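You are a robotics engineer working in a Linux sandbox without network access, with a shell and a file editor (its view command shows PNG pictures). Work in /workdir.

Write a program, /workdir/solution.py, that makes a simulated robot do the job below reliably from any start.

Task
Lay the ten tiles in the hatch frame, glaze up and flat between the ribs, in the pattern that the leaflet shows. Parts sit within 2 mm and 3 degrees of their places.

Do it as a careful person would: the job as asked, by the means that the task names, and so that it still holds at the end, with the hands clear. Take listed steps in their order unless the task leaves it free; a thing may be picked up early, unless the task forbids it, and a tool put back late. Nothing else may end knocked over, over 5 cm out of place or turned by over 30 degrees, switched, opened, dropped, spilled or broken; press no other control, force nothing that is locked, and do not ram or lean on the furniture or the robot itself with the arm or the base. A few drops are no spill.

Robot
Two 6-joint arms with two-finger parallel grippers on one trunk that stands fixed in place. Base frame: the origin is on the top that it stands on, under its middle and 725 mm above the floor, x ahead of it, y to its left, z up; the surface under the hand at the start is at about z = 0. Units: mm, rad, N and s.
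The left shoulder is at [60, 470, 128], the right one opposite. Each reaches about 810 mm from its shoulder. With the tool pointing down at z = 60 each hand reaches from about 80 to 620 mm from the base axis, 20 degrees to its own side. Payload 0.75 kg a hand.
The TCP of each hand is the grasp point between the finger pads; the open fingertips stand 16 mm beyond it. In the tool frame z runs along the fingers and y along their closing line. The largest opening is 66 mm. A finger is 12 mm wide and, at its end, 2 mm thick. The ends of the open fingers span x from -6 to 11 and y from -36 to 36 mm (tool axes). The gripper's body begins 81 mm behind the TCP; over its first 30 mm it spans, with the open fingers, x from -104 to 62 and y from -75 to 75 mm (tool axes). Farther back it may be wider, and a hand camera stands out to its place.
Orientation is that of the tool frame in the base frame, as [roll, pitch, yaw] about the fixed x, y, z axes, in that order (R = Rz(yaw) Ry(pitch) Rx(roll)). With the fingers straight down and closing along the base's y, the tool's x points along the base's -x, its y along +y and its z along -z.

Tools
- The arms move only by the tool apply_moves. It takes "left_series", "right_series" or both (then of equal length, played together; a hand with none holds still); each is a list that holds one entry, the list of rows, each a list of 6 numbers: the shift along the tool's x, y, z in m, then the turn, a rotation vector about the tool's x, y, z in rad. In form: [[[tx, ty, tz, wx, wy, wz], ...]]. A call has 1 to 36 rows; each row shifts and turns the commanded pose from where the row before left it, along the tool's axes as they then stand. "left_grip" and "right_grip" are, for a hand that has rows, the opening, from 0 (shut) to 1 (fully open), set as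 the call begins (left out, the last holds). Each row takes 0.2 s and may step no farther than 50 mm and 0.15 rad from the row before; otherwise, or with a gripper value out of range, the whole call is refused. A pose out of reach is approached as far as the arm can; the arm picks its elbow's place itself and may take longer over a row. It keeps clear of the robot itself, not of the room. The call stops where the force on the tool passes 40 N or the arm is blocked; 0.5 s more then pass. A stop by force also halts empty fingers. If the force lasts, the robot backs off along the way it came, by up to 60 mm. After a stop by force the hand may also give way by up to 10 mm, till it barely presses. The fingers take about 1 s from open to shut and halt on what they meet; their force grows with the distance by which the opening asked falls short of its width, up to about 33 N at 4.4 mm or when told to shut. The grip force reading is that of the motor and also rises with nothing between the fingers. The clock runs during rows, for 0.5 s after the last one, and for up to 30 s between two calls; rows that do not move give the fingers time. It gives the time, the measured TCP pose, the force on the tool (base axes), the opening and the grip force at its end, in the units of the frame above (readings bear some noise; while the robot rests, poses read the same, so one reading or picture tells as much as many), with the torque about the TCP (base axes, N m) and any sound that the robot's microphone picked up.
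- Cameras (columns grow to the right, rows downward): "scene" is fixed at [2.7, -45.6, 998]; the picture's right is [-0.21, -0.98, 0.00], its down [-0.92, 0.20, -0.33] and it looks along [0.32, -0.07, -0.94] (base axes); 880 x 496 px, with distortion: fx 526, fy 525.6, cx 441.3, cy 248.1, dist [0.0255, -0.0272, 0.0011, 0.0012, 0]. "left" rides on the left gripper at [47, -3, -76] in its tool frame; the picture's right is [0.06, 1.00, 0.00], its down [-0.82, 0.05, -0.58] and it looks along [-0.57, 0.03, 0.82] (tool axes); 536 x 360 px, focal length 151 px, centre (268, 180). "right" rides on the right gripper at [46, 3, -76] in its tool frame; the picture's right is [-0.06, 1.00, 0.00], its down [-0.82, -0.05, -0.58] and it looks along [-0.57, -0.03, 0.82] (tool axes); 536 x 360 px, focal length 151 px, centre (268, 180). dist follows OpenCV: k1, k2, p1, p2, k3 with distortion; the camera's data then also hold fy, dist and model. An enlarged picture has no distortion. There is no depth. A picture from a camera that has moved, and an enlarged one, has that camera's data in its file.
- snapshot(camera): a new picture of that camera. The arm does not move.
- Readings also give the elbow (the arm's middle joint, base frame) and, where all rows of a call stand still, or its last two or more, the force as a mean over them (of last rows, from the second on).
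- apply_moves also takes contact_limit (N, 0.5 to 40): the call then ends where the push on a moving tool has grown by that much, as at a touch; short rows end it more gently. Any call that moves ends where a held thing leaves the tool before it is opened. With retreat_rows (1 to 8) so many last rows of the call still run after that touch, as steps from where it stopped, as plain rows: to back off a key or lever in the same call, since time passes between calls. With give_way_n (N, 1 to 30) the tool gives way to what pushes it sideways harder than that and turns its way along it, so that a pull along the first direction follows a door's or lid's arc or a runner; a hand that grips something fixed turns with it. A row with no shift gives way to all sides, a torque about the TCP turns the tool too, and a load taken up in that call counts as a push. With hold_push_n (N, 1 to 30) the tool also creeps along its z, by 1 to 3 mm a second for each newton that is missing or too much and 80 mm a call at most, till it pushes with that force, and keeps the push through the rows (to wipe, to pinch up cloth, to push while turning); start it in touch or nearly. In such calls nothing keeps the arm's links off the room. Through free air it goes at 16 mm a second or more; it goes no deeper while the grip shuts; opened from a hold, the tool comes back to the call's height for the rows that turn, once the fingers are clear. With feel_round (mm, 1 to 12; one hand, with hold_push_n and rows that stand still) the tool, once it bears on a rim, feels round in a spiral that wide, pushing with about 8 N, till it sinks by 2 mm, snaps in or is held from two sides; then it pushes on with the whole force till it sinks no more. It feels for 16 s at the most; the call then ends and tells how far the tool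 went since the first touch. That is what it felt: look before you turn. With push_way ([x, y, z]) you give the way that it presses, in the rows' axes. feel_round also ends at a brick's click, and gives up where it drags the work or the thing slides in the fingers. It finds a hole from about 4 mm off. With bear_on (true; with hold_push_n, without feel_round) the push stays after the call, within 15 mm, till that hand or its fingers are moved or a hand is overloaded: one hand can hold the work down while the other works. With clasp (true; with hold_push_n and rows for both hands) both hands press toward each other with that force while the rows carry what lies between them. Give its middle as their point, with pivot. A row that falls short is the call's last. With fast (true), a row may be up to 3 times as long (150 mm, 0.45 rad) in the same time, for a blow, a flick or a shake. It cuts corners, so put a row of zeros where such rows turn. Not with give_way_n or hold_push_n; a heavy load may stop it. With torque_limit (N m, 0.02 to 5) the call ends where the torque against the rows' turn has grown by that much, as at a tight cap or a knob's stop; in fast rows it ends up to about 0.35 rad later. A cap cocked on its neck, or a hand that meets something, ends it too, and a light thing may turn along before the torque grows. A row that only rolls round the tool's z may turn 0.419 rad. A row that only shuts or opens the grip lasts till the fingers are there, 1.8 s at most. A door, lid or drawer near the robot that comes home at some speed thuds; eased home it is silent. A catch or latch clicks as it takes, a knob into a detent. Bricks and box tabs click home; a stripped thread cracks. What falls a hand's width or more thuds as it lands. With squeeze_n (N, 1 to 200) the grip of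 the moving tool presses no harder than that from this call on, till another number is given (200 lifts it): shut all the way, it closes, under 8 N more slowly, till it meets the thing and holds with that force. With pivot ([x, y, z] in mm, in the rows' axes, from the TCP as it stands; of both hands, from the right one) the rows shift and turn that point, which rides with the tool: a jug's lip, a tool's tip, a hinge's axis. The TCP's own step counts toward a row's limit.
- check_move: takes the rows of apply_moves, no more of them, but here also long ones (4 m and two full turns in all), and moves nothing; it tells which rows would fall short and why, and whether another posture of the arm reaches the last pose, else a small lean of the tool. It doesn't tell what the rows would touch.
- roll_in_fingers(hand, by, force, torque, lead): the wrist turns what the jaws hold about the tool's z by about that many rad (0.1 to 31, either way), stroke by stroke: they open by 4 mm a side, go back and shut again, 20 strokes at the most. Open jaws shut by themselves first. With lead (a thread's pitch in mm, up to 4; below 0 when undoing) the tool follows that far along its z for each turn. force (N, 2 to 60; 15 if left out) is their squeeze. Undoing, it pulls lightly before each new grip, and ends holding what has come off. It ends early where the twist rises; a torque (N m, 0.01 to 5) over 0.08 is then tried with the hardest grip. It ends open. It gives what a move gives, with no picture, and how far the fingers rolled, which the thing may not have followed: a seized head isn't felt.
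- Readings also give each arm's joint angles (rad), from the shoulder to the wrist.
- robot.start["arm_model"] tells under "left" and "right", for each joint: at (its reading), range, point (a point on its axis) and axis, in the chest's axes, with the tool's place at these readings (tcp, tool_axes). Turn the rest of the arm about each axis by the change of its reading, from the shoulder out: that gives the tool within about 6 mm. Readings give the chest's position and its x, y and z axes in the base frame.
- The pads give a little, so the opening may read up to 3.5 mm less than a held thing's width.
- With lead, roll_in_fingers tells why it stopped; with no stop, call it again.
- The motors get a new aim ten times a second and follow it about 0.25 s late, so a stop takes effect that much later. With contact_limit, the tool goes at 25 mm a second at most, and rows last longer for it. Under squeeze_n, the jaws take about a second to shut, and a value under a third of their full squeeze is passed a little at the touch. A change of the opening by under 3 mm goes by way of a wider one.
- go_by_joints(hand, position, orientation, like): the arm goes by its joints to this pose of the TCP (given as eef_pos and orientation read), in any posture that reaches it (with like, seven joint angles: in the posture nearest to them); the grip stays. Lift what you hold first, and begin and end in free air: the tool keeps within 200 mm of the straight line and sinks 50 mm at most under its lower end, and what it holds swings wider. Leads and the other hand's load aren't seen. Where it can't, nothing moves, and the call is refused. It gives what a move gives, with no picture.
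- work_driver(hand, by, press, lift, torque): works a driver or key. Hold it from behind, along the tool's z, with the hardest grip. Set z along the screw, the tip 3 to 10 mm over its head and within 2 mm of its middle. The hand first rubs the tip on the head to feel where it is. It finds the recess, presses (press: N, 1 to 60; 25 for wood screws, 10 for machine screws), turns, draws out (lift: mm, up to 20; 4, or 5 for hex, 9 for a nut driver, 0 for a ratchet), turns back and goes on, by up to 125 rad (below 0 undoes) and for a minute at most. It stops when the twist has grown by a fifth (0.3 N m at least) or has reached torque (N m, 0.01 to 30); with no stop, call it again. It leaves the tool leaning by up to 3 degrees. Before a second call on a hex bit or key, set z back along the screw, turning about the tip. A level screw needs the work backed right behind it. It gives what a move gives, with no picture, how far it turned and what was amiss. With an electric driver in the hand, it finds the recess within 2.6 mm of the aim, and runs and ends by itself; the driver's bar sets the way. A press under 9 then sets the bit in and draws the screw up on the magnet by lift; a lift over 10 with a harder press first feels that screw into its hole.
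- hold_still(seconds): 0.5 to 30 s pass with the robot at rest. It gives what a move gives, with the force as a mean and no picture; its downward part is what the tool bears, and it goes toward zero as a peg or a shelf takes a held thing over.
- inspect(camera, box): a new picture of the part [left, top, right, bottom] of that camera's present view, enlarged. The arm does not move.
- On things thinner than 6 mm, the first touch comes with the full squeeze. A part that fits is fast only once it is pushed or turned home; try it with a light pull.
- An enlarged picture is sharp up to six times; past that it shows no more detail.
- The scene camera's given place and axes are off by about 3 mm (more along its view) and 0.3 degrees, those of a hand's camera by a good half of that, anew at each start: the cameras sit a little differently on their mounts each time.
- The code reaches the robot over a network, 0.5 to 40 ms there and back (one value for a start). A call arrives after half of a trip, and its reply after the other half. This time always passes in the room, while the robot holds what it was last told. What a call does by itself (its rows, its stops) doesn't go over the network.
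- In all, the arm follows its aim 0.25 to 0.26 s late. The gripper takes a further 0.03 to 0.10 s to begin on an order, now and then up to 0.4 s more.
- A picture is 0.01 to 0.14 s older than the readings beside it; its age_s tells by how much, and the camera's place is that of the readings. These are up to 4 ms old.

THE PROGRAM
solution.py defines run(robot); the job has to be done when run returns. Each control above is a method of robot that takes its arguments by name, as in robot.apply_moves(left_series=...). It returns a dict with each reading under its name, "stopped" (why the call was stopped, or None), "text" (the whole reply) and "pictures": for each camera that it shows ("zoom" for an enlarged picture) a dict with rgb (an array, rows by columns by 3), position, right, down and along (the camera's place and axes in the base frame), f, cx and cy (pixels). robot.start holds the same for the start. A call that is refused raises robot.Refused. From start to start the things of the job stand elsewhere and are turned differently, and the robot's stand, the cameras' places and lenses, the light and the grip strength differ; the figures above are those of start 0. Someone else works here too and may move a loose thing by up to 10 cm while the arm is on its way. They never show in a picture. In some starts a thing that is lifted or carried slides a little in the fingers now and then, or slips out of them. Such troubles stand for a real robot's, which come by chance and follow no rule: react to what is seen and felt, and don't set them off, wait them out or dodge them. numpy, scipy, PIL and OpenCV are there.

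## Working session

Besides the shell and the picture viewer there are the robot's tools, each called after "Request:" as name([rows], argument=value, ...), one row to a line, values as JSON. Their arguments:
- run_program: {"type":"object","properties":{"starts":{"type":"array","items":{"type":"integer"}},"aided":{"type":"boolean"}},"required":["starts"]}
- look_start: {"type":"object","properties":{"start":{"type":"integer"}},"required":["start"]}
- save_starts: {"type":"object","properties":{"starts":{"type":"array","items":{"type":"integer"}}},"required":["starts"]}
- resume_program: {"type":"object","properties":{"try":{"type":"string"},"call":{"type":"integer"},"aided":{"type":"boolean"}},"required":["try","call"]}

Start 0 reads:
clock: 0.0
left_eef_pos: [289.9, 4.9, 207.9]
left_orientation: [3.13, -0.007, 3.14]
left_force: [0.8, -0.8, -0.2]
left_torque: [0.01, 0.01, -0.03]
left_finger_gap: 65.9
left_gripper_force: 0.2
left_joint angles: [1.112, 0.672, 0.0, 0.623, 0.0, 1.861, 1.11]
left_elbow: [162.4, 260.4, 326.9]
right_eef_pos: [351.3, -401.2, 284.4]
right_orientation: [-3.138, -0.007, 3.142]
right_force: [-1.0, -0.8, 1.0]
right_torque: [-0.02, 0.02, 0.01]
right_finger_gap: 66.3
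right_gripper_force: 0.1
right_joint angles: [0.234, -0.18, 0.0, 1.581, -0.002, 1.747, 0.232]
right_elbow: [67.0, -468.4, 437.1]
chest position: [-0.1, -0.1, 128.1]
chest axes: [[1.0, 0.0, 0.0], [0.0, 1.0, 0.0], [0.0, 0.0, 1.0]]
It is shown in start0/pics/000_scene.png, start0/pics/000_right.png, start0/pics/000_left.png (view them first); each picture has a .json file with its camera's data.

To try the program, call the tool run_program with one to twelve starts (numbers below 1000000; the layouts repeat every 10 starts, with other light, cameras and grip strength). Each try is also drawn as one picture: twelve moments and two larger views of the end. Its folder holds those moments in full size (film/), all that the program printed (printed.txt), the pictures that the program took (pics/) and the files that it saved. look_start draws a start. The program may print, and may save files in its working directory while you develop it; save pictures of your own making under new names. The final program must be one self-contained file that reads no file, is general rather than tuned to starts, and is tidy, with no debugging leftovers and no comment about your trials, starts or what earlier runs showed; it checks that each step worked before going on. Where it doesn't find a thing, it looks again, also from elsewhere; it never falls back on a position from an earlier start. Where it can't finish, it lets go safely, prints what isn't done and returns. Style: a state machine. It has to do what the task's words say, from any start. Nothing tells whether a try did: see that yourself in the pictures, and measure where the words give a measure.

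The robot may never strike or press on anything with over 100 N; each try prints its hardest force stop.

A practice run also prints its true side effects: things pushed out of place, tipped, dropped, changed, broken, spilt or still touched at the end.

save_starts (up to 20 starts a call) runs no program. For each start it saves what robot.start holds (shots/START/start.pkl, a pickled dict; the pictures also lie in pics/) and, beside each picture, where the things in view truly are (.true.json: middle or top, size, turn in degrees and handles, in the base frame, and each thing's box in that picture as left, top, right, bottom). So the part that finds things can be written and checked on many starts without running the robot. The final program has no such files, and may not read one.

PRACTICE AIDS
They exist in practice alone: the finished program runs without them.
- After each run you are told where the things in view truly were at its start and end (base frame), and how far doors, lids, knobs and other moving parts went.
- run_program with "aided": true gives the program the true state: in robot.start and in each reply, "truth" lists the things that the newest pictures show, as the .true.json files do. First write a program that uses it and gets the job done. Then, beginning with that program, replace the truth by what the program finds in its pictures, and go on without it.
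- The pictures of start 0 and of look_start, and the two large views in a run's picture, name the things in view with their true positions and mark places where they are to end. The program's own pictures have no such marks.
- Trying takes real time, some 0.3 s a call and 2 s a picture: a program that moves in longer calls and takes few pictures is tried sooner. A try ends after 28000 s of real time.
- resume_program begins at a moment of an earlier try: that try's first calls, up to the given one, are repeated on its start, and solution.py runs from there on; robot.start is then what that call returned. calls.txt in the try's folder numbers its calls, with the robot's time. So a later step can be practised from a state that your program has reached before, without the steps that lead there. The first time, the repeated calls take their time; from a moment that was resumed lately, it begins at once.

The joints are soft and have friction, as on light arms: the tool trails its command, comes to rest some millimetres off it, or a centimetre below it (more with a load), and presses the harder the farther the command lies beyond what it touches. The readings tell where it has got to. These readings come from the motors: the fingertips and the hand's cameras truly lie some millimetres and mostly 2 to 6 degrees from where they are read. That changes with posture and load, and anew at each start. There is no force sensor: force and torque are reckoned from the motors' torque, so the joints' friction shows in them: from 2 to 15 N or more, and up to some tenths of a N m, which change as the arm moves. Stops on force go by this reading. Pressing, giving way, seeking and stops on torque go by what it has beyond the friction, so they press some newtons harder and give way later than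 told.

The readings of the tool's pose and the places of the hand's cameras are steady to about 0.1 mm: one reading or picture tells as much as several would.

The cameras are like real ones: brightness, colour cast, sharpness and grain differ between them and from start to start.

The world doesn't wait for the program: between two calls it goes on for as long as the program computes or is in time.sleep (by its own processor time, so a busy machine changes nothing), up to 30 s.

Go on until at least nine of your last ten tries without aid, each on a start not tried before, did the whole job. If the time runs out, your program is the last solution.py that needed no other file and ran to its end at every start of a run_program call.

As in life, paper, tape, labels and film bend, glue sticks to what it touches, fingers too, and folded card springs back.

```bash
cd /workdir && ls -laR . | head -50 && cat start0/pics/*.json && nproc && free -g && python3 -c "import cv2, numpy, scipy; print(cv2.__version__, numpy.__version__, scipy.__version__)"
```

```text
.:
total 16
drwxr-xr-x  4 agent agent 4096 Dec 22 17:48 .
drwxr-xr-x 22 root  root  4096 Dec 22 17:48 ..
drwxr-xr-x  2 agent agent 4096 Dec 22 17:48 pics
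drwxr-xr-x  3 agent agent 4096 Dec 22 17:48 start0

./pics:
total 8
drwxr-xr-x 2 agent agent 4096 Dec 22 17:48 .
drwxr-xr-x 4 agent agent 4096 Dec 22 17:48 ..

./start0:
total 12
drwxr-xr-x 3 agent agent 4096 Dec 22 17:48 .
drwxr-xr-x 4 agent agent 4096 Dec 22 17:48 ..
drwxr-xr-x 2 agent agent 4096 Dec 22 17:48 pics

./start0/pics:
total 1024
drwxr-xr-x 2 agent agent   4096 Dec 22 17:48 .
drwxr-xr-x 3 agent agent   4096 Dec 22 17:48 ..
-rw-r--r-- 1 agent agent    192 Jan  1  1970 000_left.json
-rw-r--r-- 1 agent agent 234825 Jan  1  1970 000_left.png
-rw-r--r-- 1 agent agent    197 Jan  1  1970 000_right.json
-rw-r--r-- 1 agent agent 234704 Jan  1  1970 000_right.png
-rw-r--r-- 1 agent agent    272 Jan  1  1970 000_scene.json
-rw-r--r-- 1 agent agent 549941 Jan  1  1970 000_scene.png
{"position": [245.1, 0.8, 282.9], "right": [-0.0575, 0.9982, 0.0121], "down": [0.8202, 0.0404, 0.5705], "along": [0.5691, 0.0427, -0.8212], "f": 151.2, "cx": 268.0, "cy": 180.0, "age_s": 0.03}{"position": [304.6, -399.9, 359.9], "right": [0.0599, 0.9982, -0.0057], "down": [0.8203, -0.046, 0.5701], "along": [0.5688, -0.0387, -0.8215], "f": 151.2, "cx": 268.0, "cy": 180.0, "age_s": 0.045}{"position": [2.7, -45.6, 998.0], "right": [-0.2128, -0.9771, 0.0], "down": [-0.9222, 0.2009, -0.3304], "along": [0.3228, -0.0703, -0.9438], "f": 526.0, "cx": 441.3, "cy": 248.1, "fy": 525.6, "dist": [0.0255, -0.0272, 0.0011, 0.0012, 0], "model": "radial", "age_s": 0.052}2
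               total        used        free      shared  buff/cache   available
Mem:               3           0           3           0           0           3
Swap:              0           0           0
4.12.0 2.3.5 1.16.1
```

View /workdir/start0/pics/000_scene.png

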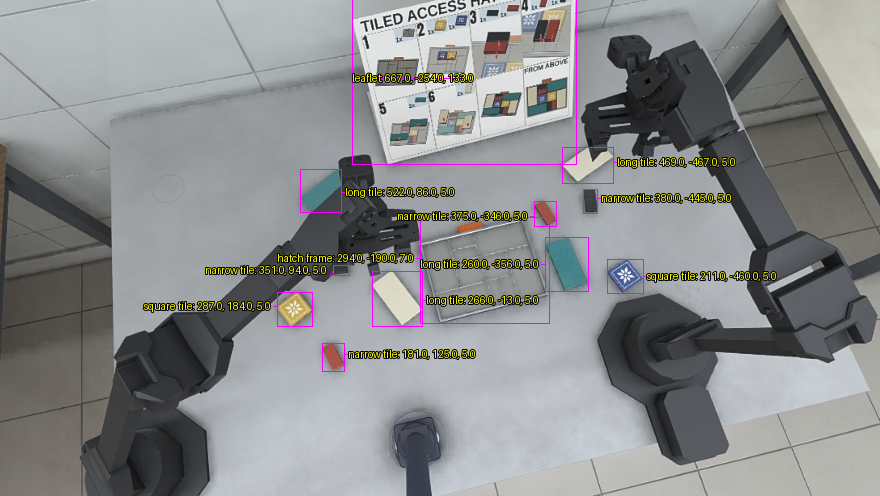

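View /workdir/start0/pics/000_left.png

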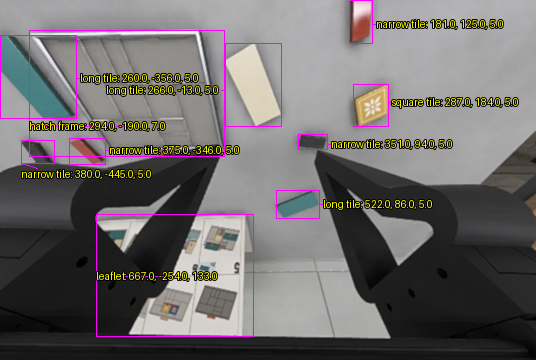

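View /workdir/start0/pics/000_right.png

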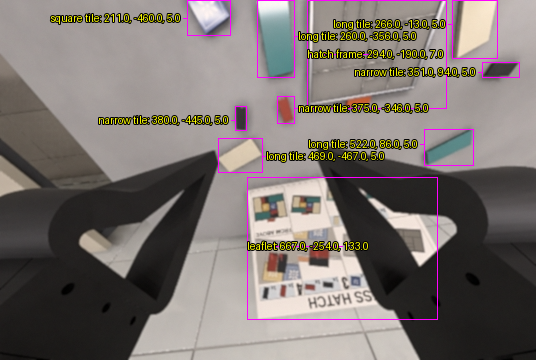

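Request:
save_starts(starts=[0,1,2,3,4,5,6,7,8,9,10,11,12,13,14,15,16,17,18,19])

```text
shots/0: start.pkl, pics/000_scene.true.json, pics/000_right.true.json, pics/000_left.true.json
shots/1: start.pkl, pics/000_scene.true.json, pics/000_right.true.json, pics/000_left.true.json
shots/2: start.pkl, pics/000_scene.true.json, pics/000_right.true.json, pics/000_left.true.json
shots/3: start.pkl, pics/000_scene.true.json, pics/000_right.true.json, pics/000_left.true.json
shots/4: start.pkl, pics/000_scene.true.json, pics/000_right.true.json, pics/000_left.true.json
shots/5: start.pkl, pics/000_scene.true.json, pics/000_right.true.json, pics/000_left.true.json
shots/6: start.pkl, pics/000_scene.true.json, pics/000_right.true.json, pics/000_left.true.json
shots/7: start.pkl, pics/000_scene.true.json, pics/000_right.true.json, pics/000_left.true.json
shots/8: start.pkl, pics/000_scene.true.json, pics/000_right.true.json, pics/000_left.true.json
shots/9: start.pkl, pics/000_scene.true.json, pics/000_right.true.json, pics/000_left.true.json
shots/10: start.pkl, pics/000_scene.true.json, pics/000_right.true.json, pics/000_left.true.json
shots/11: start.pkl, pics/000_scene.true.json, pics/000_right.true.json, pics/000_left.true.json
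shots/12: start.pkl, pics/000_scene.true.json, pics/000_right.true.json, pics/000_left.true.json
shots/13: start.pkl, pics/000_scene.true.json, pics/000_right.true.json, pics/000_left.true.json
shots/14: start.pkl, pics/000_scene.true.json, pics/000_right.true.json, pics/000_left.true.json
shots/15: start.pkl, pics/000_scene.true.json, pics/000_right.true.json, pics/000_left.true.json
shots/16: start.pkl, pics/000_scene.true.json, pics/000_right.true.json, pics/000_left.true.json
shots/17: start.pkl, pics/000_scene.true.json, pics/000_right.true.json, pics/000_left.true.json
shots/18: start.pkl, pics/000_scene.true.json, pics/000_right.true.json, pics/000_left.true.json
shots/19: start.pkl, pics/000_scene.true.json, pics/000_right.true.json, pics/000_left.true.json
```

```bash
cd /workdir && ls -R shots/0 && cat shots/0/pics/000_scene.true.json && python3 -c "
import pickle, pprint
s=pickle.load(open('shots/0/start.pkl','rb'))
for k,v in s.items():
    if k=='pictures':
        for c,p in v.items():
            print(c,{a:(b if a!='rgb' else b.shape) for a,b in p.items()})
    else:
        print(k, ':', v)
"
```

```text
shots/0:
pics
start.pkl

shots/0/pics:
000_left.json
000_left.png
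000_left.true.json
000_right.json
000_right.png
000_right.true.json
000_scene.json
000_scene.png
000_scene.true.json
{"time_s": 0.0, "things": [{"name": "hatch frame", "centre": [294.0, -190.0, 7.0], "size": [218.0, 183.0, 13.0], "yaw": -88.0, "tilt": 0, "foot_top_z": [0.0, 13.0], "box": [420, 217, 549, 323]}, {"name": "long tile", "centre": [260.0, -356.0, 5.0], "size": [101.0, 49.0, 10.0], "yaw": 5.0, "tilt": 0, "foot_top_z": [0.0, 10.0], "box": [545, 237, 588, 291]}, {"name": "long tile", "centre": [522.0, 86.0, 5.0], "size": [101.0, 49.0, 10.0], "yaw": -60.0, "tilt": 0, "foot_top_z": [0.0, 10.0], "box": [300, 169, 341, 212]}, {"name": "long tile", "centre": [469.0, -467.0, 5.0], "size": [101.0, 49.0, 10.0], "yaw": -67.0, "tilt": 0, "foot_top_z": [0.0, 10.0], "box": [562, 147, 613, 183]}, {"name": "long tile", "centre": [266.0, -13.0, 5.0], "size": [101.0, 49.0, 10.0], "yaw": 25.0, "tilt": 0, "foot_top_z": [0.0, 10.0], "box": [372, 271, 422, 326]}, {"name": "square tile", "centre": [211.0, -460.0, 5.0], "size": [49.0, 49.0, 10.0], "yaw": -70.0, "tilt": 0, "foot_top_z": [0.0, 10.0], "box": [607, 259, 643, 293]}, {"name": "square tile", "centre": [287.0, 184.0, 5.0], "size": [49.0, 49.0, 10.0], "yaw": -63.0, "tilt": 0, "foot_top_z": [0.0, 10.0], "box": [277, 292, 312, 326]}, {"name": "narrow tile", "centre": [351.0, 94.0, 5.0], "size": [49.0, 23.0, 10.0], "yaw": -97.0, "tilt": 0, "foot_top_z": [0.0, 10.0], "box": [333, 265, 349, 275]}, {"name": "narrow tile", "centre": [375.0, -346.0, 5.0], "size": [49.0, 23.0, 10.0], "yaw": 15.0, "tilt": 0, "foot_top_z": [0.0, 10.0], "box": [534, 201, 556, 226]}, {"name": "narrow tile", "centre": [181.0, 125.0, 5.0], "size": [49.0, 23.0, 10.0], "yaw": 17.0, "tilt": 0, "foot_top_z": [0.0, 10.0], "box": [322, 343, 344, 371]}, {"name": "narrow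 tile", "centre": [380.0, -445.0, 5.0], "size": [49.0, 23.0, 10.0], "yaw": -12.0, "tilt": 0, "foot_top_z": [0.0, 10.0], "box": [583, 189, 597, 213]}, {"name": "leaflet", "centre": [667.0, -254.0, 133.0], "size": [420.0, 193.0, 265.0], "yaw": -86.0, "tilt": 0, "foot_top_z": [0.0, 265.0], "box": [352, -4, 576, 164]}]}stopped : None
text : clock: 0.0
left_eef_pos: [289.9, 4.9, 207.9]
left_orientation: [3.13, -0.007, 3.14]
left_force: [0.8, -0.8, -0.2]
left_torque: [0.01, 0.01, -0.03]
left_finger_gap: 65.9
left_gripper_force: 0.2
left_joint angles: [1.112, 0.672, 0.0, 0.623, 0.0, 1.861, 1.11]
left_elbow: [162.4, 260.4, 326.9]
right_eef_pos: [351.3, -401.2, 284.4]
right_orientation: [-3.138, -0.007, 3.142]
right_force: [-1.0, -0.8, 1.0]
right_torque: [-0.02, 0.02, 0.01]
right_finger_gap: 66.3
right_gripper_force: 0.1
right_joint angles: [0.234, -0.18, 0.0, 1.581, -0.002, 1.747, 0.232]
right_elbow: [67.0, -468.4, 437.1]
chest position: [-0.1, -0.1, 128.1]
chest axes: [[1.0, 0.0, 0.0], [0.0, 1.0, 0.0], [0.0, 0.0, 1.0]]
clock : 0.0
left_eef_pos : [289.9, 4.9, 207.9]
left_orientation : [3.13, -0.007, 3.14]
left_force : [0.8, -0.8, -0.2]
left_torque : [0.01, 0.01, -0.03]
left_finger_gap : 65.9
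left_gripper_force : 0.2
left_joint angles : [1.112, 0.672, 0.0, 0.623, 0.0, 1.861, 1.11]
left_elbow : [162.4, 260.4, 326.9]
right_eef_pos : [351.3, -401.2, 284.4]
right_orientation : [-3.138, -0.007, 3.142]
right_force : [-1.0, -0.8, 1.0]
right_torque : [-0.02, 0.02, 0.01]
right_finger_gap : 66.3
right_gripper_force : 0.1
right_joint angles : [0.234, -0.18, 0.0, 1.581, -0.002, 1.747, 0.232]
right_elbow : [67.0, -468.4, 437.1]
chest position : [-0.1, -0.1, 128.1]
chest axes : [[1.0, 0.0, 0.0], [0.0, 1.0, 0.0], [0.0, 0.0, 1.0]]
scene {'position': array([  2.7, -45.6, 998. ]), 'right': array([-0.2128, -0.9771,  0.    ]), 'down': array([-0.9222,  0.2009, -0.3304]), 'along': array([ 0.3228, -0.0703, -0.9438]), 'f': 526.0, 'cx': 441.3, 'cy': 248.1, 'fy': 525.6, 'dist': array([ 0.0255, -0.0272,  0.0011,  0.0012,  0.    ]), 'model': 'radial', 'age_s': 0.052, 'rgb': (496, 880, 3)}
right {'position': array([ 304.6, -399.9,  359.9]), 'right': array([ 0.0599,  0.9982, -0.0057]), 'down': array([ 0.8203, -0.046 ,  0.5701]), 'along': array([ 0.5688, -0.0387, -0.8215]), 'f': 151.2, 'cx': 268.0, 'cy': 180.0, 'age_s': 0.045, 'rgb': (360, 536, 3)}
left {'position': array([245.1,   0.8, 282.9]), 'right': array([-0.0575,  0.9982,  0.0121]), 'down': array([0.8202, 0.0404, 0.5705]), 'along': array([ 0.5691,  0.0427, -0.8212]), 'f': 151.2, 'cx': 268.0, 'cy': 180.0, 'age_s': 0.03, 'rgb': (360, 536, 3)}
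arm_model : {'left': {'at': [1.1116, 0.67125, 0.0, 0.62361, 0.00087, 1.86139, 1.10916], 'range': [[-3.05433, 3.05433], [-1.81514, 1.22173], [0.0, 0.0], [0.03491, 3.10669], [-3.05433, 3.05433], [-1.8326, 2.19911], [-3.05433, 3.05433]], 'point': [[60.0, 470.0, -48.0], [60.0, 470.0, 0.0], [60.0, 470.0, 0.0], [163.4, 261.0, 197.9], [248.7, 88.5, 252.4], [291.3, 2.2, 279.7], [290.6, 3.5, 174.9]], 'axis': [[0.0, 0.0, -1.0], [0.8964, 0.4433, 0.0], [0.0, 0.0, 0.0], [0.8964, 0.4433, 0.0], [-0.4265, 0.8625, -0.2725], [0.8965, 0.4431, -0.0008], [0.0072, -0.0127, 0.9999]], 'slides': [False, False, False, False, False, False, False], 'tcp': [290.0, 4.8, 79.9], 'tool_axes': [[-1.0, 0.0018, 0.0064], [0.0018, 0.9999, 0.0127], [-0.0064, 0.0127, -0.9999]]}, 'right': {'at': [0.23318, -0.17925, 0.0, 1.58162, -0.00209, 1.74725, 0.23161], 'range': [[-3.05433, 3.05433], [-1.81514, 1.22173], [0.0, 0.0], [0.03491, 3.10669], [-3.05433, 3.05433], [-1.8326, 2.19911], [-3.05433, 3.05433]], 'point': [[60.0, -470.0, -48.0], [60.0, -470.0, 0.0], [60.0, -470.0, 0.0], [65.0, -468.8, 305.8], [256.8, -423.3, 339.4], [352.7, -400.5, 356.1], [352.0, -400.9, 251.4]], 'axis': [[0.0, 0.0, 1.0], [-0.2311, 0.9729, 0.0], [0.0, 0.0, 0.0], [-0.2311, 0.9729, 0.0], [0.9592, 0.2278, 0.1675], [-0.2307, 0.973, -0.002], [-0.0075, -0.0039, -1.0]], 'slides': [False, False, False, False, False, False, False], 'tcp': [351.3, -401.2, 156.4], 'tool_axes': [[-1.0, -0.0004, 0.0067], [-0.0004, 1.0, -0.0039], [-0.0067, -0.0039, -1.0]]}}
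```

View /workdir/shots/0/pics/000_scene.png

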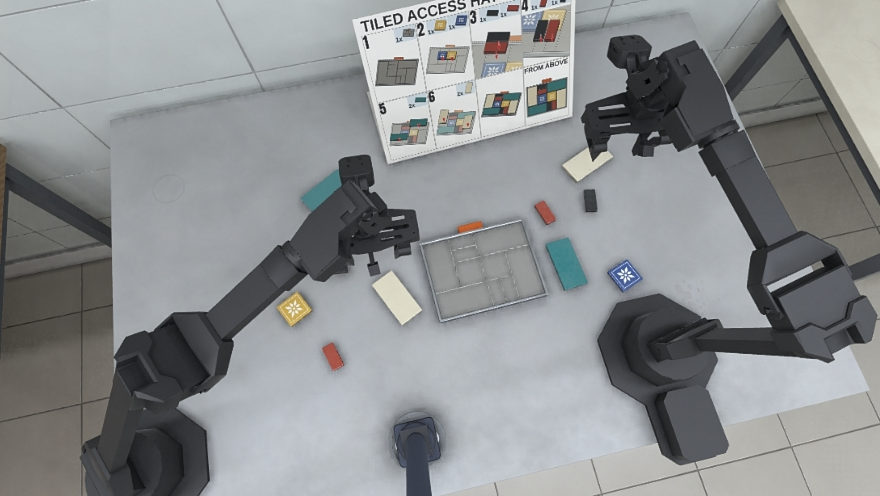

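```bash
cd /workdir && mkdir -p v && python3 -c "
import cv2, numpy as np
for k in range(0,20,4):
    ims=[cv2.imread(f'shots/{i}/pics/000_scene.png') for i in range(k,k+4)]
    m=np.vstack([np.hstack(ims[:2]),np.hstack(ims[2:])])
    cv2.imwrite(f'v/m{k}.png',m)
import json
for i in range(20):
    t=json.load(open(f'shots/{i}/pics/000_scene.true.json'))
    print(i)
    for th in t['things']:
        print('   ',th['name'],th['centre'],th['size'],th['yaw'],th['tilt'], {k:v for k,v in th.items() if k not in ('name','centre','size','yaw','tilt','foot_top_z','box')})
" | head -150
```

```text
0
    hatch frame [294.0, -190.0, 7.0] [218.0, 183.0, 13.0] -88.0 0 {}
    long tile [260.0, -356.0, 5.0] [101.0, 49.0, 10.0] 5.0 0 {}
    long tile [522.0, 86.0, 5.0] [101.0, 49.0, 10.0] -60.0 0 {}
    long tile [469.0, -467.0, 5.0] [101.0, 49.0, 10.0] -67.0 0 {}
    long tile [266.0, -13.0, 5.0] [101.0, 49.0, 10.0] 25.0 0 {}
    square tile [211.0, -460.0, 5.0] [49.0, 49.0, 10.0] -70.0 0 {}
    square tile [287.0, 184.0, 5.0] [49.0, 49.0, 10.0] -63.0 0 {}
    narrow tile [351.0, 94.0, 5.0] [49.0, 23.0, 10.0] -97.0 0 {}
    narrow tile [375.0, -346.0, 5.0] [49.0, 23.0, 10.0] 15.0 0 {}
    narrow tile [181.0, 125.0, 5.0] [49.0, 23.0, 10.0] 17.0 0 {}
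    narrow tile [380.0, -445.0, 5.0] [49.0, 23.0, 10.0] -12.0 0 {}
    leaflet [667.0, -254.0, 133.0] [420.0, 193.0, 265.0] -86.0 0 {}
1
    hatch frame [279.0, -131.0, 7.0] [218.0, 183.0, 13.0] -94.0 0 {}
    long tile [244.0, -306.0, 5.0] [101.0, 49.0, 10.0] -14.0 0 {}
    long tile [521.0, 135.0, 5.0] [101.0, 49.0, 10.0] -57.0 0 {}
    long tile [413.0, -519.0, 5.0] [101.0, 49.0, 10.0] -69.0 0 {}
    long tile [183.0, 68.0, 5.0] [101.0, 49.0, 10.0] -5.0 0 {}
    square tile [320.0, -490.0, 5.0] [49.0, 49.0, 10.0] -75.0 0 {}
    square tile [334.0, 123.0, 5.0] [49.0, 49.0, 10.0] -95.0 0 {}
    narrow tile [412.0, 84.0, 5.0] [49.0, 23.0, 10.0] -52.0 0 {}
    narrow tile [352.0, -360.0, 5.0] [49.0, 23.0, 10.0] 25.0 0 {}
    narrow tile [208.0, 192.0, 5.0] [49.0, 23.0, 10.0] -1.0 0 {}
    narrow tile [266.0, -559.0, 5.0] [49.0, 23.0, 10.0] 33.0 0 {}
    leaflet [623.0, -213.0, 133.0] [420.0, 193.0, 265.0] -108.0 0 {}
2
    hatch frame [315.0, -111.0, 7.0] [218.0, 183.0, 13.0] -101.0 0 {}
    long tile [261.0, -310.0, 5.0] [101.0, 49.0, 10.0] 7.0 0 {}
    long tile [447.0, 170.0, 5.0] [101.0, 49.0, 10.0] -105.0 0 {}
    long tile [419.0, -491.0, 5.0] [101.0, 49.0, 10.0] -76.0 0 {}
    long tile [188.0, 75.0, 5.0] [101.0, 49.0, 10.0] -4.0 0 {}
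    square tile [316.0, -411.0, 5.0] [49.0, 49.0, 10.0] -59.0 0 {}
    square tile [334.0, 177.0, 5.0] [49.0, 49.0, 10.0] -126.0 0 {}
    narrow tile [274.0, 81.0, 5.0] [49.0, 23.0, 10.0] -87.0 0 {}
    narrow tile [430.0, -349.0, 5.0] [49.0, 23.0, 10.0] 20.0 0 {}
    narrow tile [198.0, 226.0, 5.0] [49.0, 23.0, 10.0] 16.0 0 {}
    narrow tile [307.0, -578.0, 5.0] [49.0, 23.0, 10.0] -16.0 0 {}
    leaflet [658.0, -221.0, 133.0] [420.0, 193.0, 265.0] -95.0 0 {}
3
    hatch frame [289.0, -176.0, 7.0] [218.0, 183.0, 13.0] -110.0 0 {}
    long tile [193.0, -386.0, 5.0] [101.0, 49.0, 10.0] 12.0 0 {}
    long tile [473.0, 170.0, 5.0] [101.0, 49.0, 10.0] -91.0 0 {}
    long tile [409.0, -482.0, 5.0] [101.0, 49.0, 10.0] -116.0 0 {}
    long tile [175.0, 59.0, 5.0] [101.0, 49.0, 10.0] 7.0 0 {}
    square tile [297.0, -396.0, 5.0] [49.0, 49.0, 10.0] -54.0 0 {}
    square tile [383.0, 164.0, 5.0] [49.0, 49.0, 10.0] -82.0 0 {}
    narrow tile [351.0, 34.0, 5.0] [49.0, 23.0, 10.0] -53.0 0 {}
    narrow tile [472.0, -252.0, 5.0] [49.0, 23.0, 10.0] -10.0 0 {}
    narrow tile [388.0, 274.0, 5.0] [49.0, 23.0, 10.0] -24.0 0 {}
    narrow tile [373.0, -588.0, 5.0] [49.0, 23.0, 10.0] 11.0 0 {}
    leaflet [660.0, -281.0, 133.0] [420.0, 193.0, 265.0] -83.0 0 {}
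4
    hatch frame [358.0, 73.0, 7.0] [218.0, 183.0, 13.0] -124.0 0 {}
    long tile [152.0, -33.0, 5.0] [101.0, 49.0, 10.0] -11.0 0 {}
    long tile [478.0, 437.0, 5.0] [101.0, 49.0, 10.0] -95.0 0 {}
    long tile [430.0, -255.0, 5.0] [101.0, 49.0, 10.0] -85.0 0 {}
    long tile [211.0, 272.0, 5.0] [101.0, 49.0, 10.0] -2.0 0 {}
    square tile [278.0, -145.0, 5.0] [49.0, 49.0, 10.0] -57.0 0 {}
    square tile [257.0, 432.0, 5.0] [49.0, 49.0, 10.0] -95.0 0 {}
    narrow tile [483.0, 329.0, 5.0] [49.0, 23.0, 10.0] -96.0 0 {}
    narrow tile [487.0, -107.0, 5.0] [49.0, 23.0, 10.0] -31.0 0 {}
    narrow tile [341.0, 505.0, 5.0] [49.0, 23.0, 10.0] 8.0 0 {}
    narrow tile [184.0, -248.0, 5.0] [49.0, 23.0, 10.0] -22.0 0 {}
    leaflet [680.0, 74.0, 133.0] [420.0, 193.0, 265.0] -92.0 0 {}
5
    hatch frame [305.0, -189.0, 7.0] [218.0, 183.0, 13.0] -94.0 0 {}
    long tile [289.0, -378.0, 5.0] [101.0, 49.0, 10.0] -5.0 0 {}
    long tile [423.0, 185.0, 5.0] [101.0, 49.0, 10.0] -53.0 0 {}
    long tile [467.0, -527.0, 5.0] [101.0, 49.0, 10.0] -90.0 0 {}
    long tile [314.0, 40.0, 5.0] [101.0, 49.0, 10.0] 28.0 0 {}
    square tile [214.0, -488.0, 5.0] [49.0, 49.0, 10.0] -49.0 0 {}
    square tile [291.0, 139.0, 5.0] [49.0, 49.0, 10.0] -83.0 0 {}
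    narrow tile [459.0, 70.0, 5.0] [49.0, 23.0, 10.0] -105.0 0 {}
    narrow tile [489.0, -358.0, 5.0] [49.0, 23.0, 10.0] 26.0 0 {}
    narrow tile [290.0, 257.0, 5.0] [49.0, 23.0, 10.0] -26.0 0 {}
    narrow tile [283.0, -560.0, 5.0] [49.0, 23.0, 10.0] -8.0 0 {}
    leaflet [659.0, -221.0, 133.0] [420.0, 193.0, 265.0] -89.0 0 {}
6
    hatch frame [329.0, 67.0, 7.0] [218.0, 183.0, 13.0] -102.0 0 {}
    long tile [284.0, -122.0, 5.0] [101.0, 49.0, 10.0] 7.0 0 {}
    long tile [487.0, 330.0, 5.0] [101.0, 49.0, 10.0] -74.0 0 {}
    long tile [505.0, -148.0, 5.0] [101.0, 49.0, 10.0] -89.0 0 {}
    long tile [137.0, 249.0, 5.0] [101.0, 49.0, 10.0] 30.0 0 {}
    square tile [350.0, -223.0, 5.0] [49.0, 49.0, 10.0] -84.0 0 {}
    square tile [358.0, 400.0, 5.0] [49.0, 49.0, 10.0] -106.0 0 {}
    narrow tile [372.0, 258.0, 5.0] [49.0, 23.0, 10.0] -110.0 0 {}
    narrow tile [415.0, -133.0, 5.0] [49.0, 23.0, 10.0] -3.0 0 {}
    narrow tile [302.0, 488.0, 5.0] [49.0, 23.0, 10.0] 25.0 0 {}
    narrow tile [447.0, -315.0, 5.0] [49.0, 23.0, 10.0] -16.0 0 {}
    leaflet [678.0, 19.0, 133.0] [420.0, 193.0, 265.0] -88.0 0 {}
7
    hatch frame [321.0, -71.0, 7.0] [218.0, 183.0, 13.0] -87.0 0 {}
    long tile [296.0, -265.0, 5.0] [101.0, 49.0, 10.0] 18.0 0 {}
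    long tile [474.0, 254.0, 5.0] [101.0, 49.0, 10.0] -105.0 0 {}
    long tile [448.0, -390.0, 5.0] [101.0, 49.0, 10.0] -105.0 0 {}
    long tile [237.0, 136.0, 5.0] [101.0, 49.0, 10.0] 7.0 0 {}
    square tile [255.0, -359.0, 5.0] [49.0, 49.0, 10.0] -80.0 0 {}
    square tile [282.0, 220.0, 5.0] [49.0, 49.0, 10.0] -99.0 0 {}
    narrow tile [370.0, 171.0, 5.0] [49.0, 23.0, 10.0] -85.0 0 {}
    narrow tile [452.0, -236.0, 5.0] [49.0, 23.0, 10.0] -17.0 0 {}
    narrow tile [185.0, 254.0, 5.0] [49.0, 23.0, 10.0] -35.0 0 {}
    narrow tile [348.0, -392.0, 5.0] [49.0, 23.0, 10.0] -23.0 0 {}
    leaflet [661.0, -113.0, 133.0] [420.0, 193.0, 265.0] -96.0 0 {}
8
    hatch frame [351.0, -144.0, 7.0] [218.0, 183.0, 13.0] -98.0 0 {}
    long tile [162.0, -330.0, 5.0] [101.0, 49.0, 10.0] -2.0 0 {}
    long tile [525.0, 144.0, 5.0] [101.0, 49.0, 10.0] -101.0 0 {}
    long tile [488.0, -403.0, 5.0] [101.0, 49.0, 10.0] -92.0 0 {}
    long tile [272.0, 32.0, 5.0] [101.0, 49.0, 10.0] -1.0 0 {}
    square tile [266.0, -433.0, 5.0] [49.0, 49.0, 10.0] -110.0 0 {}
    square tile [422.0, 185.0, 5.0] [49.0, 49.0, 10.0] -119.0 0 {}
    narrow tile [460.0, 21.0, 5.0] [49.0, 23.0, 10.0] -77.0 0 {}
    narrow tile [402.0, -398.0, 5.0] [49.0, 23.0, 10.0] -27.0 0 {}
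    narrow tile [281.0, 201.0, 5.0] [49.0, 23.0, 10.0] 14.0 0 {}
    narrow tile [370.0, -515.0, 5.0] [49.0, 23.0, 10.0] 25.0 0 {}
    leaflet [641.0, -235.0, 133.0] [420.0, 193.0, 265.0] -92.0 0 {}
9
    hatch frame [335.0, -118.0, 7.0] [218.0, 183.0, 13.0] -92.0 0 {}
    long tile [395.0, -291.0, 5.0] [101.0, 49.0, 10.0] -2.0 0 {}
    long tile [454.0, 200.0, 5.0] [101.0, 49.0, 10.0] -91.0 0 {}
    long tile [394.0, -533.0, 5.0] [101.0, 49.0, 10.0] -81.0 0 {}
    long tile [153.0, 52.0, 5.0] [101.0, 49.0, 10.0] -13.0 0 {}
    square tile [269.0, -408.0, 5.0] [49.0, 49.0, 10.0] -87.0 0 {}
    square tile [177.0, 177.0, 5.0] [49.0, 49.0, 10.0] -114.0 0 {}
    narrow tile [318.0, 129.0, 5.0] [49.0, 23.0, 10.0] -119.0 0 {}
    narrow tile [421.0, -375.0, 5.0] [49.0, 23.0, 10.0] -23.0 0 {}
    narrow tile [354.0, 196.0, 5.0] [49.0, 23.0, 10.0] 36.0 0 {}
    narrow tile [296.0, -597.0, 5.0] [49.0, 23.0, 10.0] -4.0 0 {}
    leaflet [614.0, -256.0, 133.0] [420.0, 193.0, 265.0] -105.0 0 {}
10
    hatch frame [294.0, -190.0, 7.0] [218.0, 183.0, 13.0] -88.0 0 {}
    long tile [260.0, -356.0, 5.0] [101.0, 49.0, 10.0] 5.0 0 {}
    long tile [522.0, 86.0, 5.0] [101.0, 49.0, 10.0] -60.0 0 {}
    long tile [469.0, -467.0, 5.0] [101.0, 49.0, 10.0] -67.0 0 {}
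    long tile [266.0, -13.0, 5.0] [101.0, 49.0, 10.0] 25.0 0 {}
    square tile [211.0, -460.0, 5.0] [49.0, 49.0, 10.0] -70.0 0 {}
    square tile [287.0, 184.0, 5.0] [49.0, 49.0, 10.0] -63.0 0 {}
    narrow tile [351.0, 94.0, 5.0] [49.0, 23.0, 10.0] -97.0 0 {}
    narrow tile [375.0, -346.0, 5.0] [49.0, 23.0, 10.0] 15.0 0 {}
    narrow tile [181.0, 125.0, 5.0] [49.0, 23.0, 10.0] 17.0 0 {}
    narrow tile [380.0, -445.0, 5.0] [49.0, 23.0, 10.0] -12.0 0 {}
    leaflet [667.0, -254.0, 133.0] [420.0, 193.0, 265.0] -86.0 0 {}
11
    hatch frame [279.0, -131.0, 7.0] [218.0, 183.0, 13.0] -94.0 0 {}
    long tile [244.0, -306.0, 5.0] [101.0, 49.0, 10.0] -14.0 0 {}
    long tile [521.0, 135.0, 5.0] [101.0, 49.0, 10.0] -57.0 0 {}
    long tile [413.0, -519.0, 5.0] [101.0, 49.0, 10.0] -69.0 0 {}
    long tile [183.0, 68.0, 5.0] [101.0, 49.0, 10.0] -5.0 0 {}
    square tile [320.0, -490.0, 5.0] [49.0, 49.0, 10.0] -75.0 0 {}
```

View /workdir/v/m0.png

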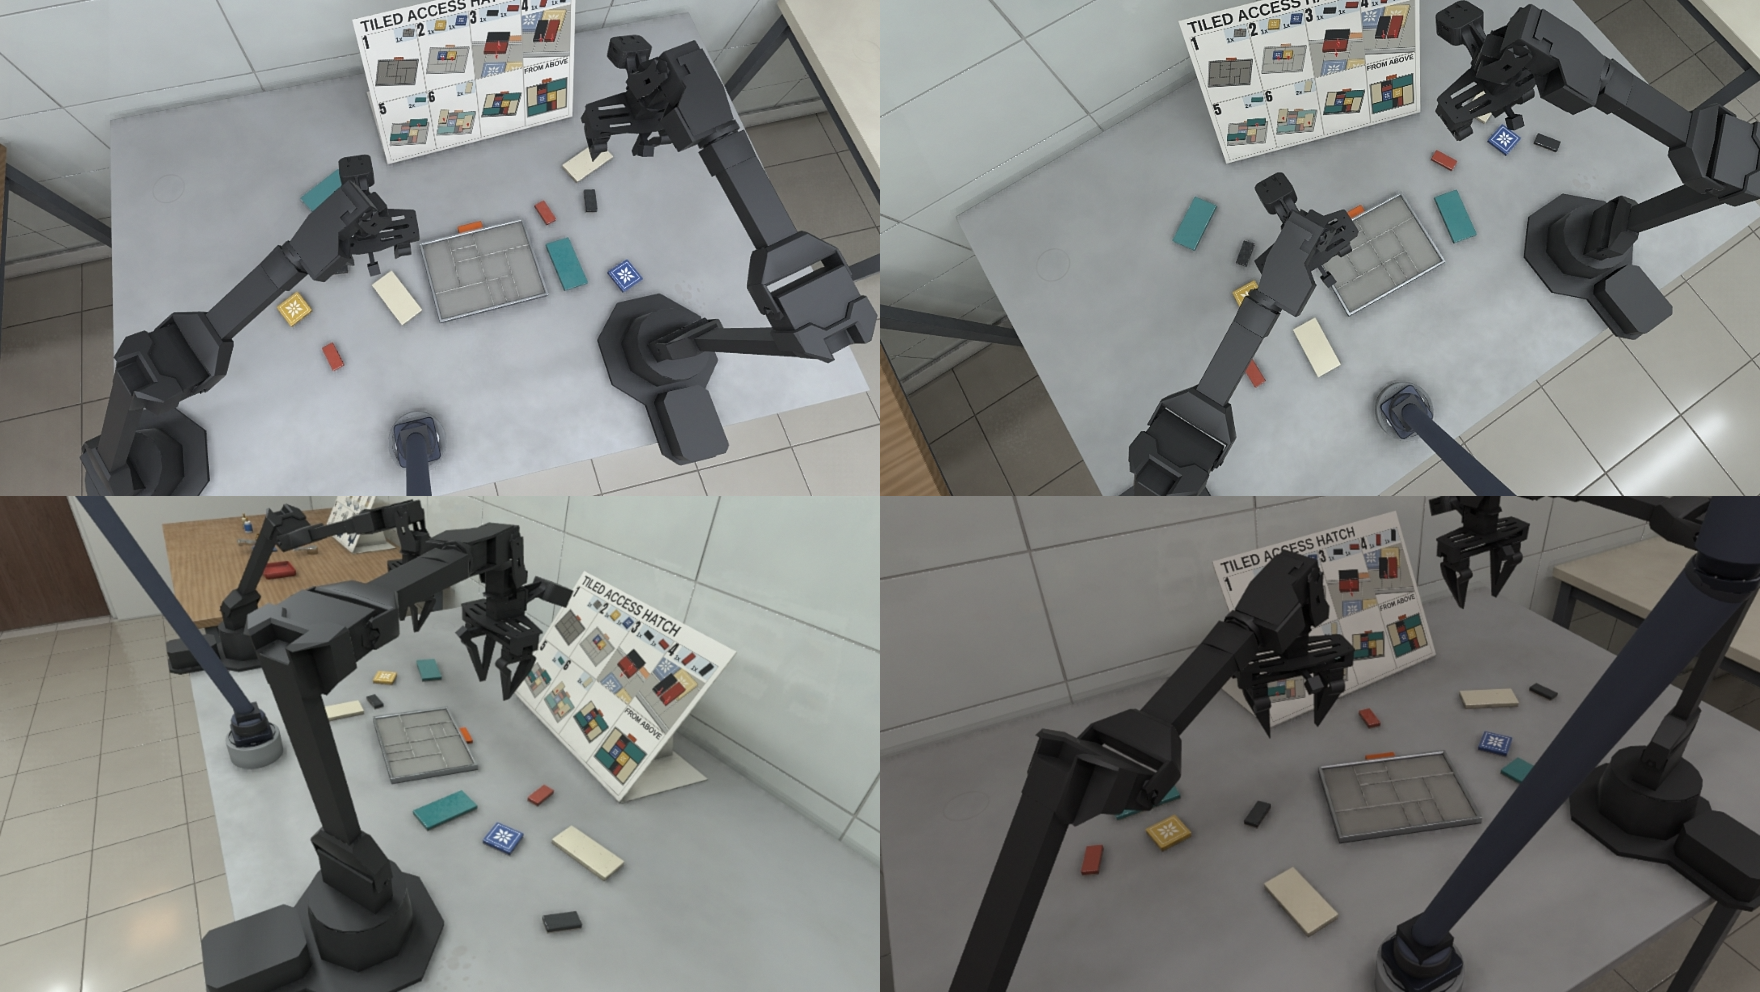

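View /workdir/v/m4.png

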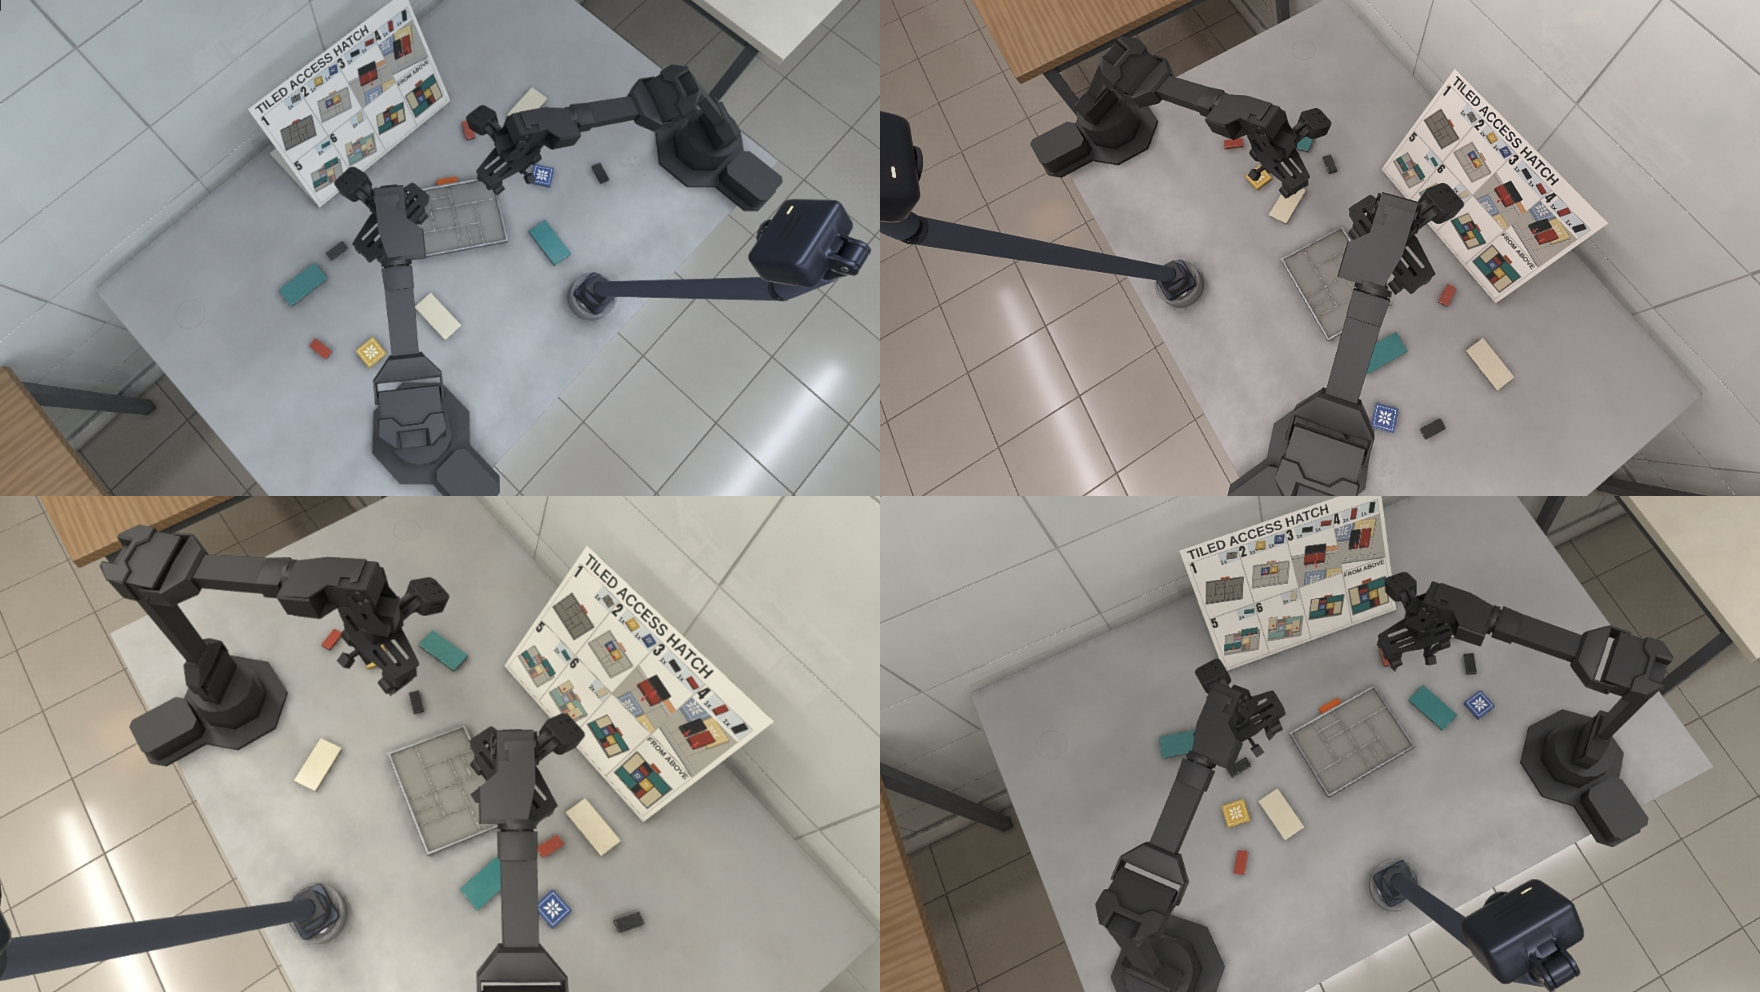

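View /workdir/v/m8.png

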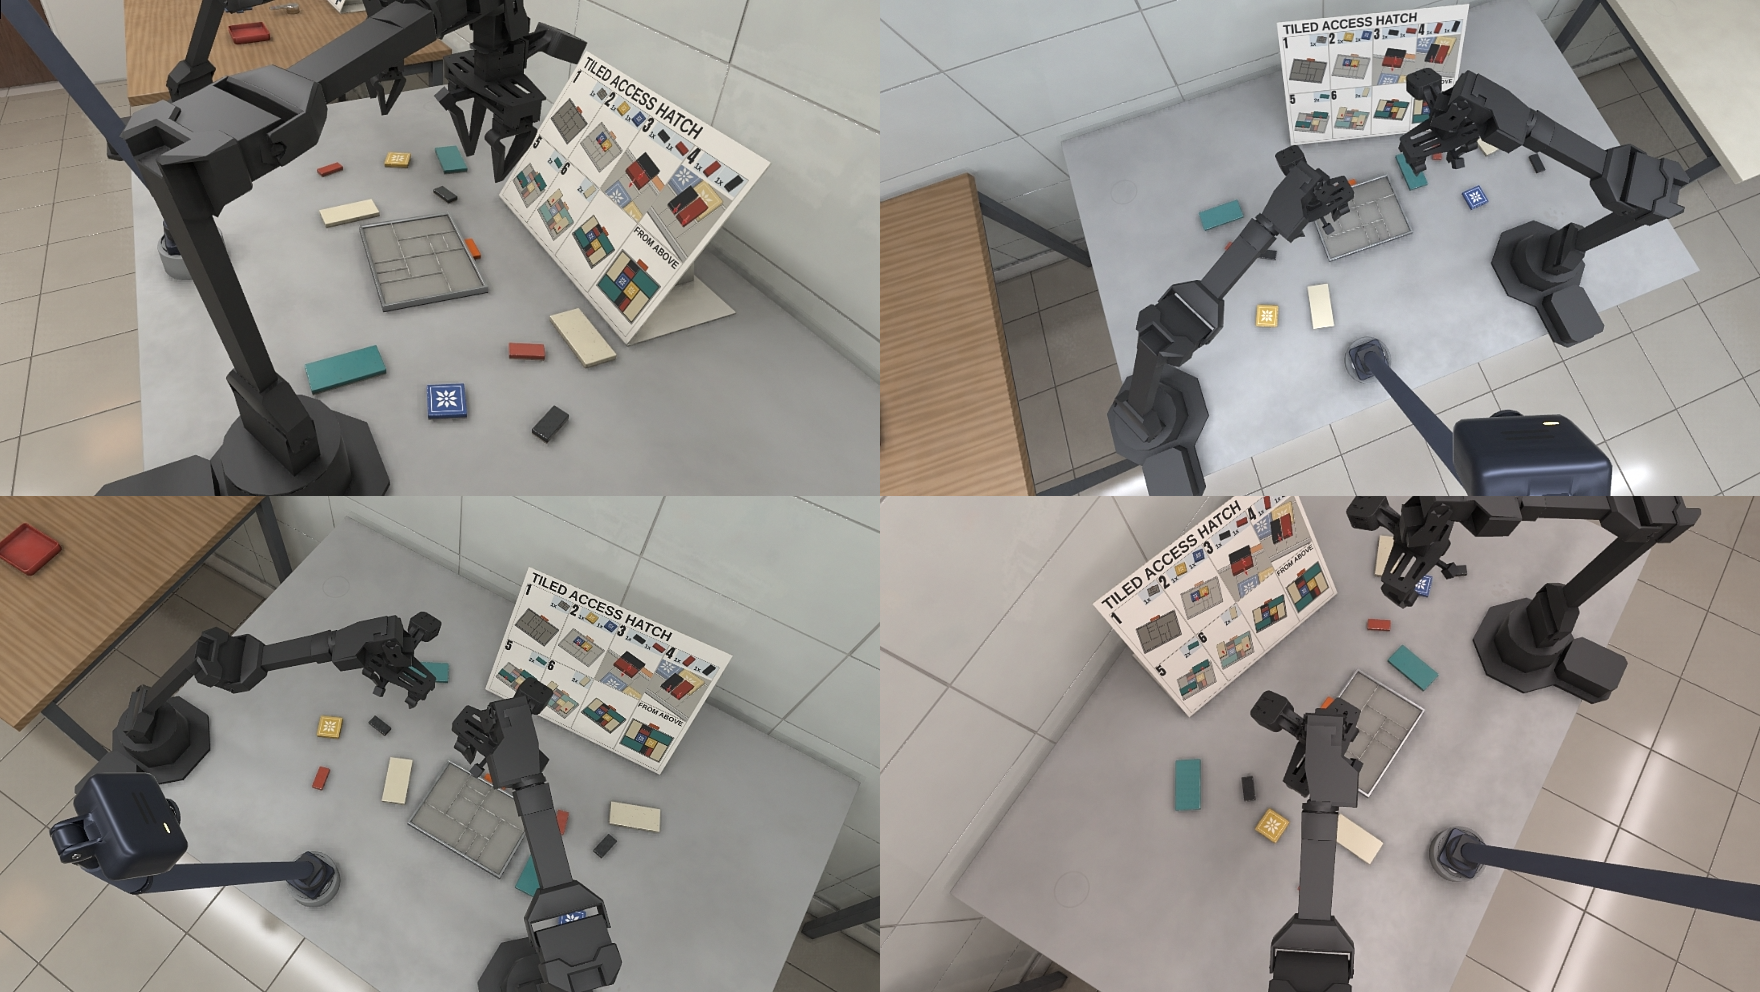

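```bash
cd /workdir && cat > solution.py <<'EOF'
import numpy as np, time
def run(robot):
    r = robot.inspect(camera="scene", box=[500,50,800,350])
    print(r['text'])
    print({k:(v if k!='rgb' else v.shape) for k,v in r['pictures']['zoom'].items()})
    r = robot.inspect(camera="scene", box=[350,200,500,320])
    print({k:(v if k!='rgb' else v.shape) for k,v in r['pictures']['zoom'].items()})
    r = robot.inspect(camera="scene", box=[590,210,700,330])
    r = robot.inspect(camera="scene", box=[600,100,780,250])
    r = robot.inspect(camera="right", box=[0,0,536,360])
    print({k:(v if k!='rgb' else v.shape) for k,v in r['pictures']['zoom'].items()})
    r = robot.inspect(camera="right", box=[200,0,400,150])
    print({k:(v if k!='rgb' else v.shape) for k,v in r['pictures']['zoom'].items()})
    print(r.keys())
    r = robot.snapshot(camera="right")
    print(r['text'])
    r = robot.apply_moves(right_series=[[[0,0,0.01,0,0,0]]*3])
    print(r['text'])
    print(r.keys(), r['pictures'].keys())
    print(r.get('truth'))
    print(dir(robot))
EOF
```

```text
(no output)
```

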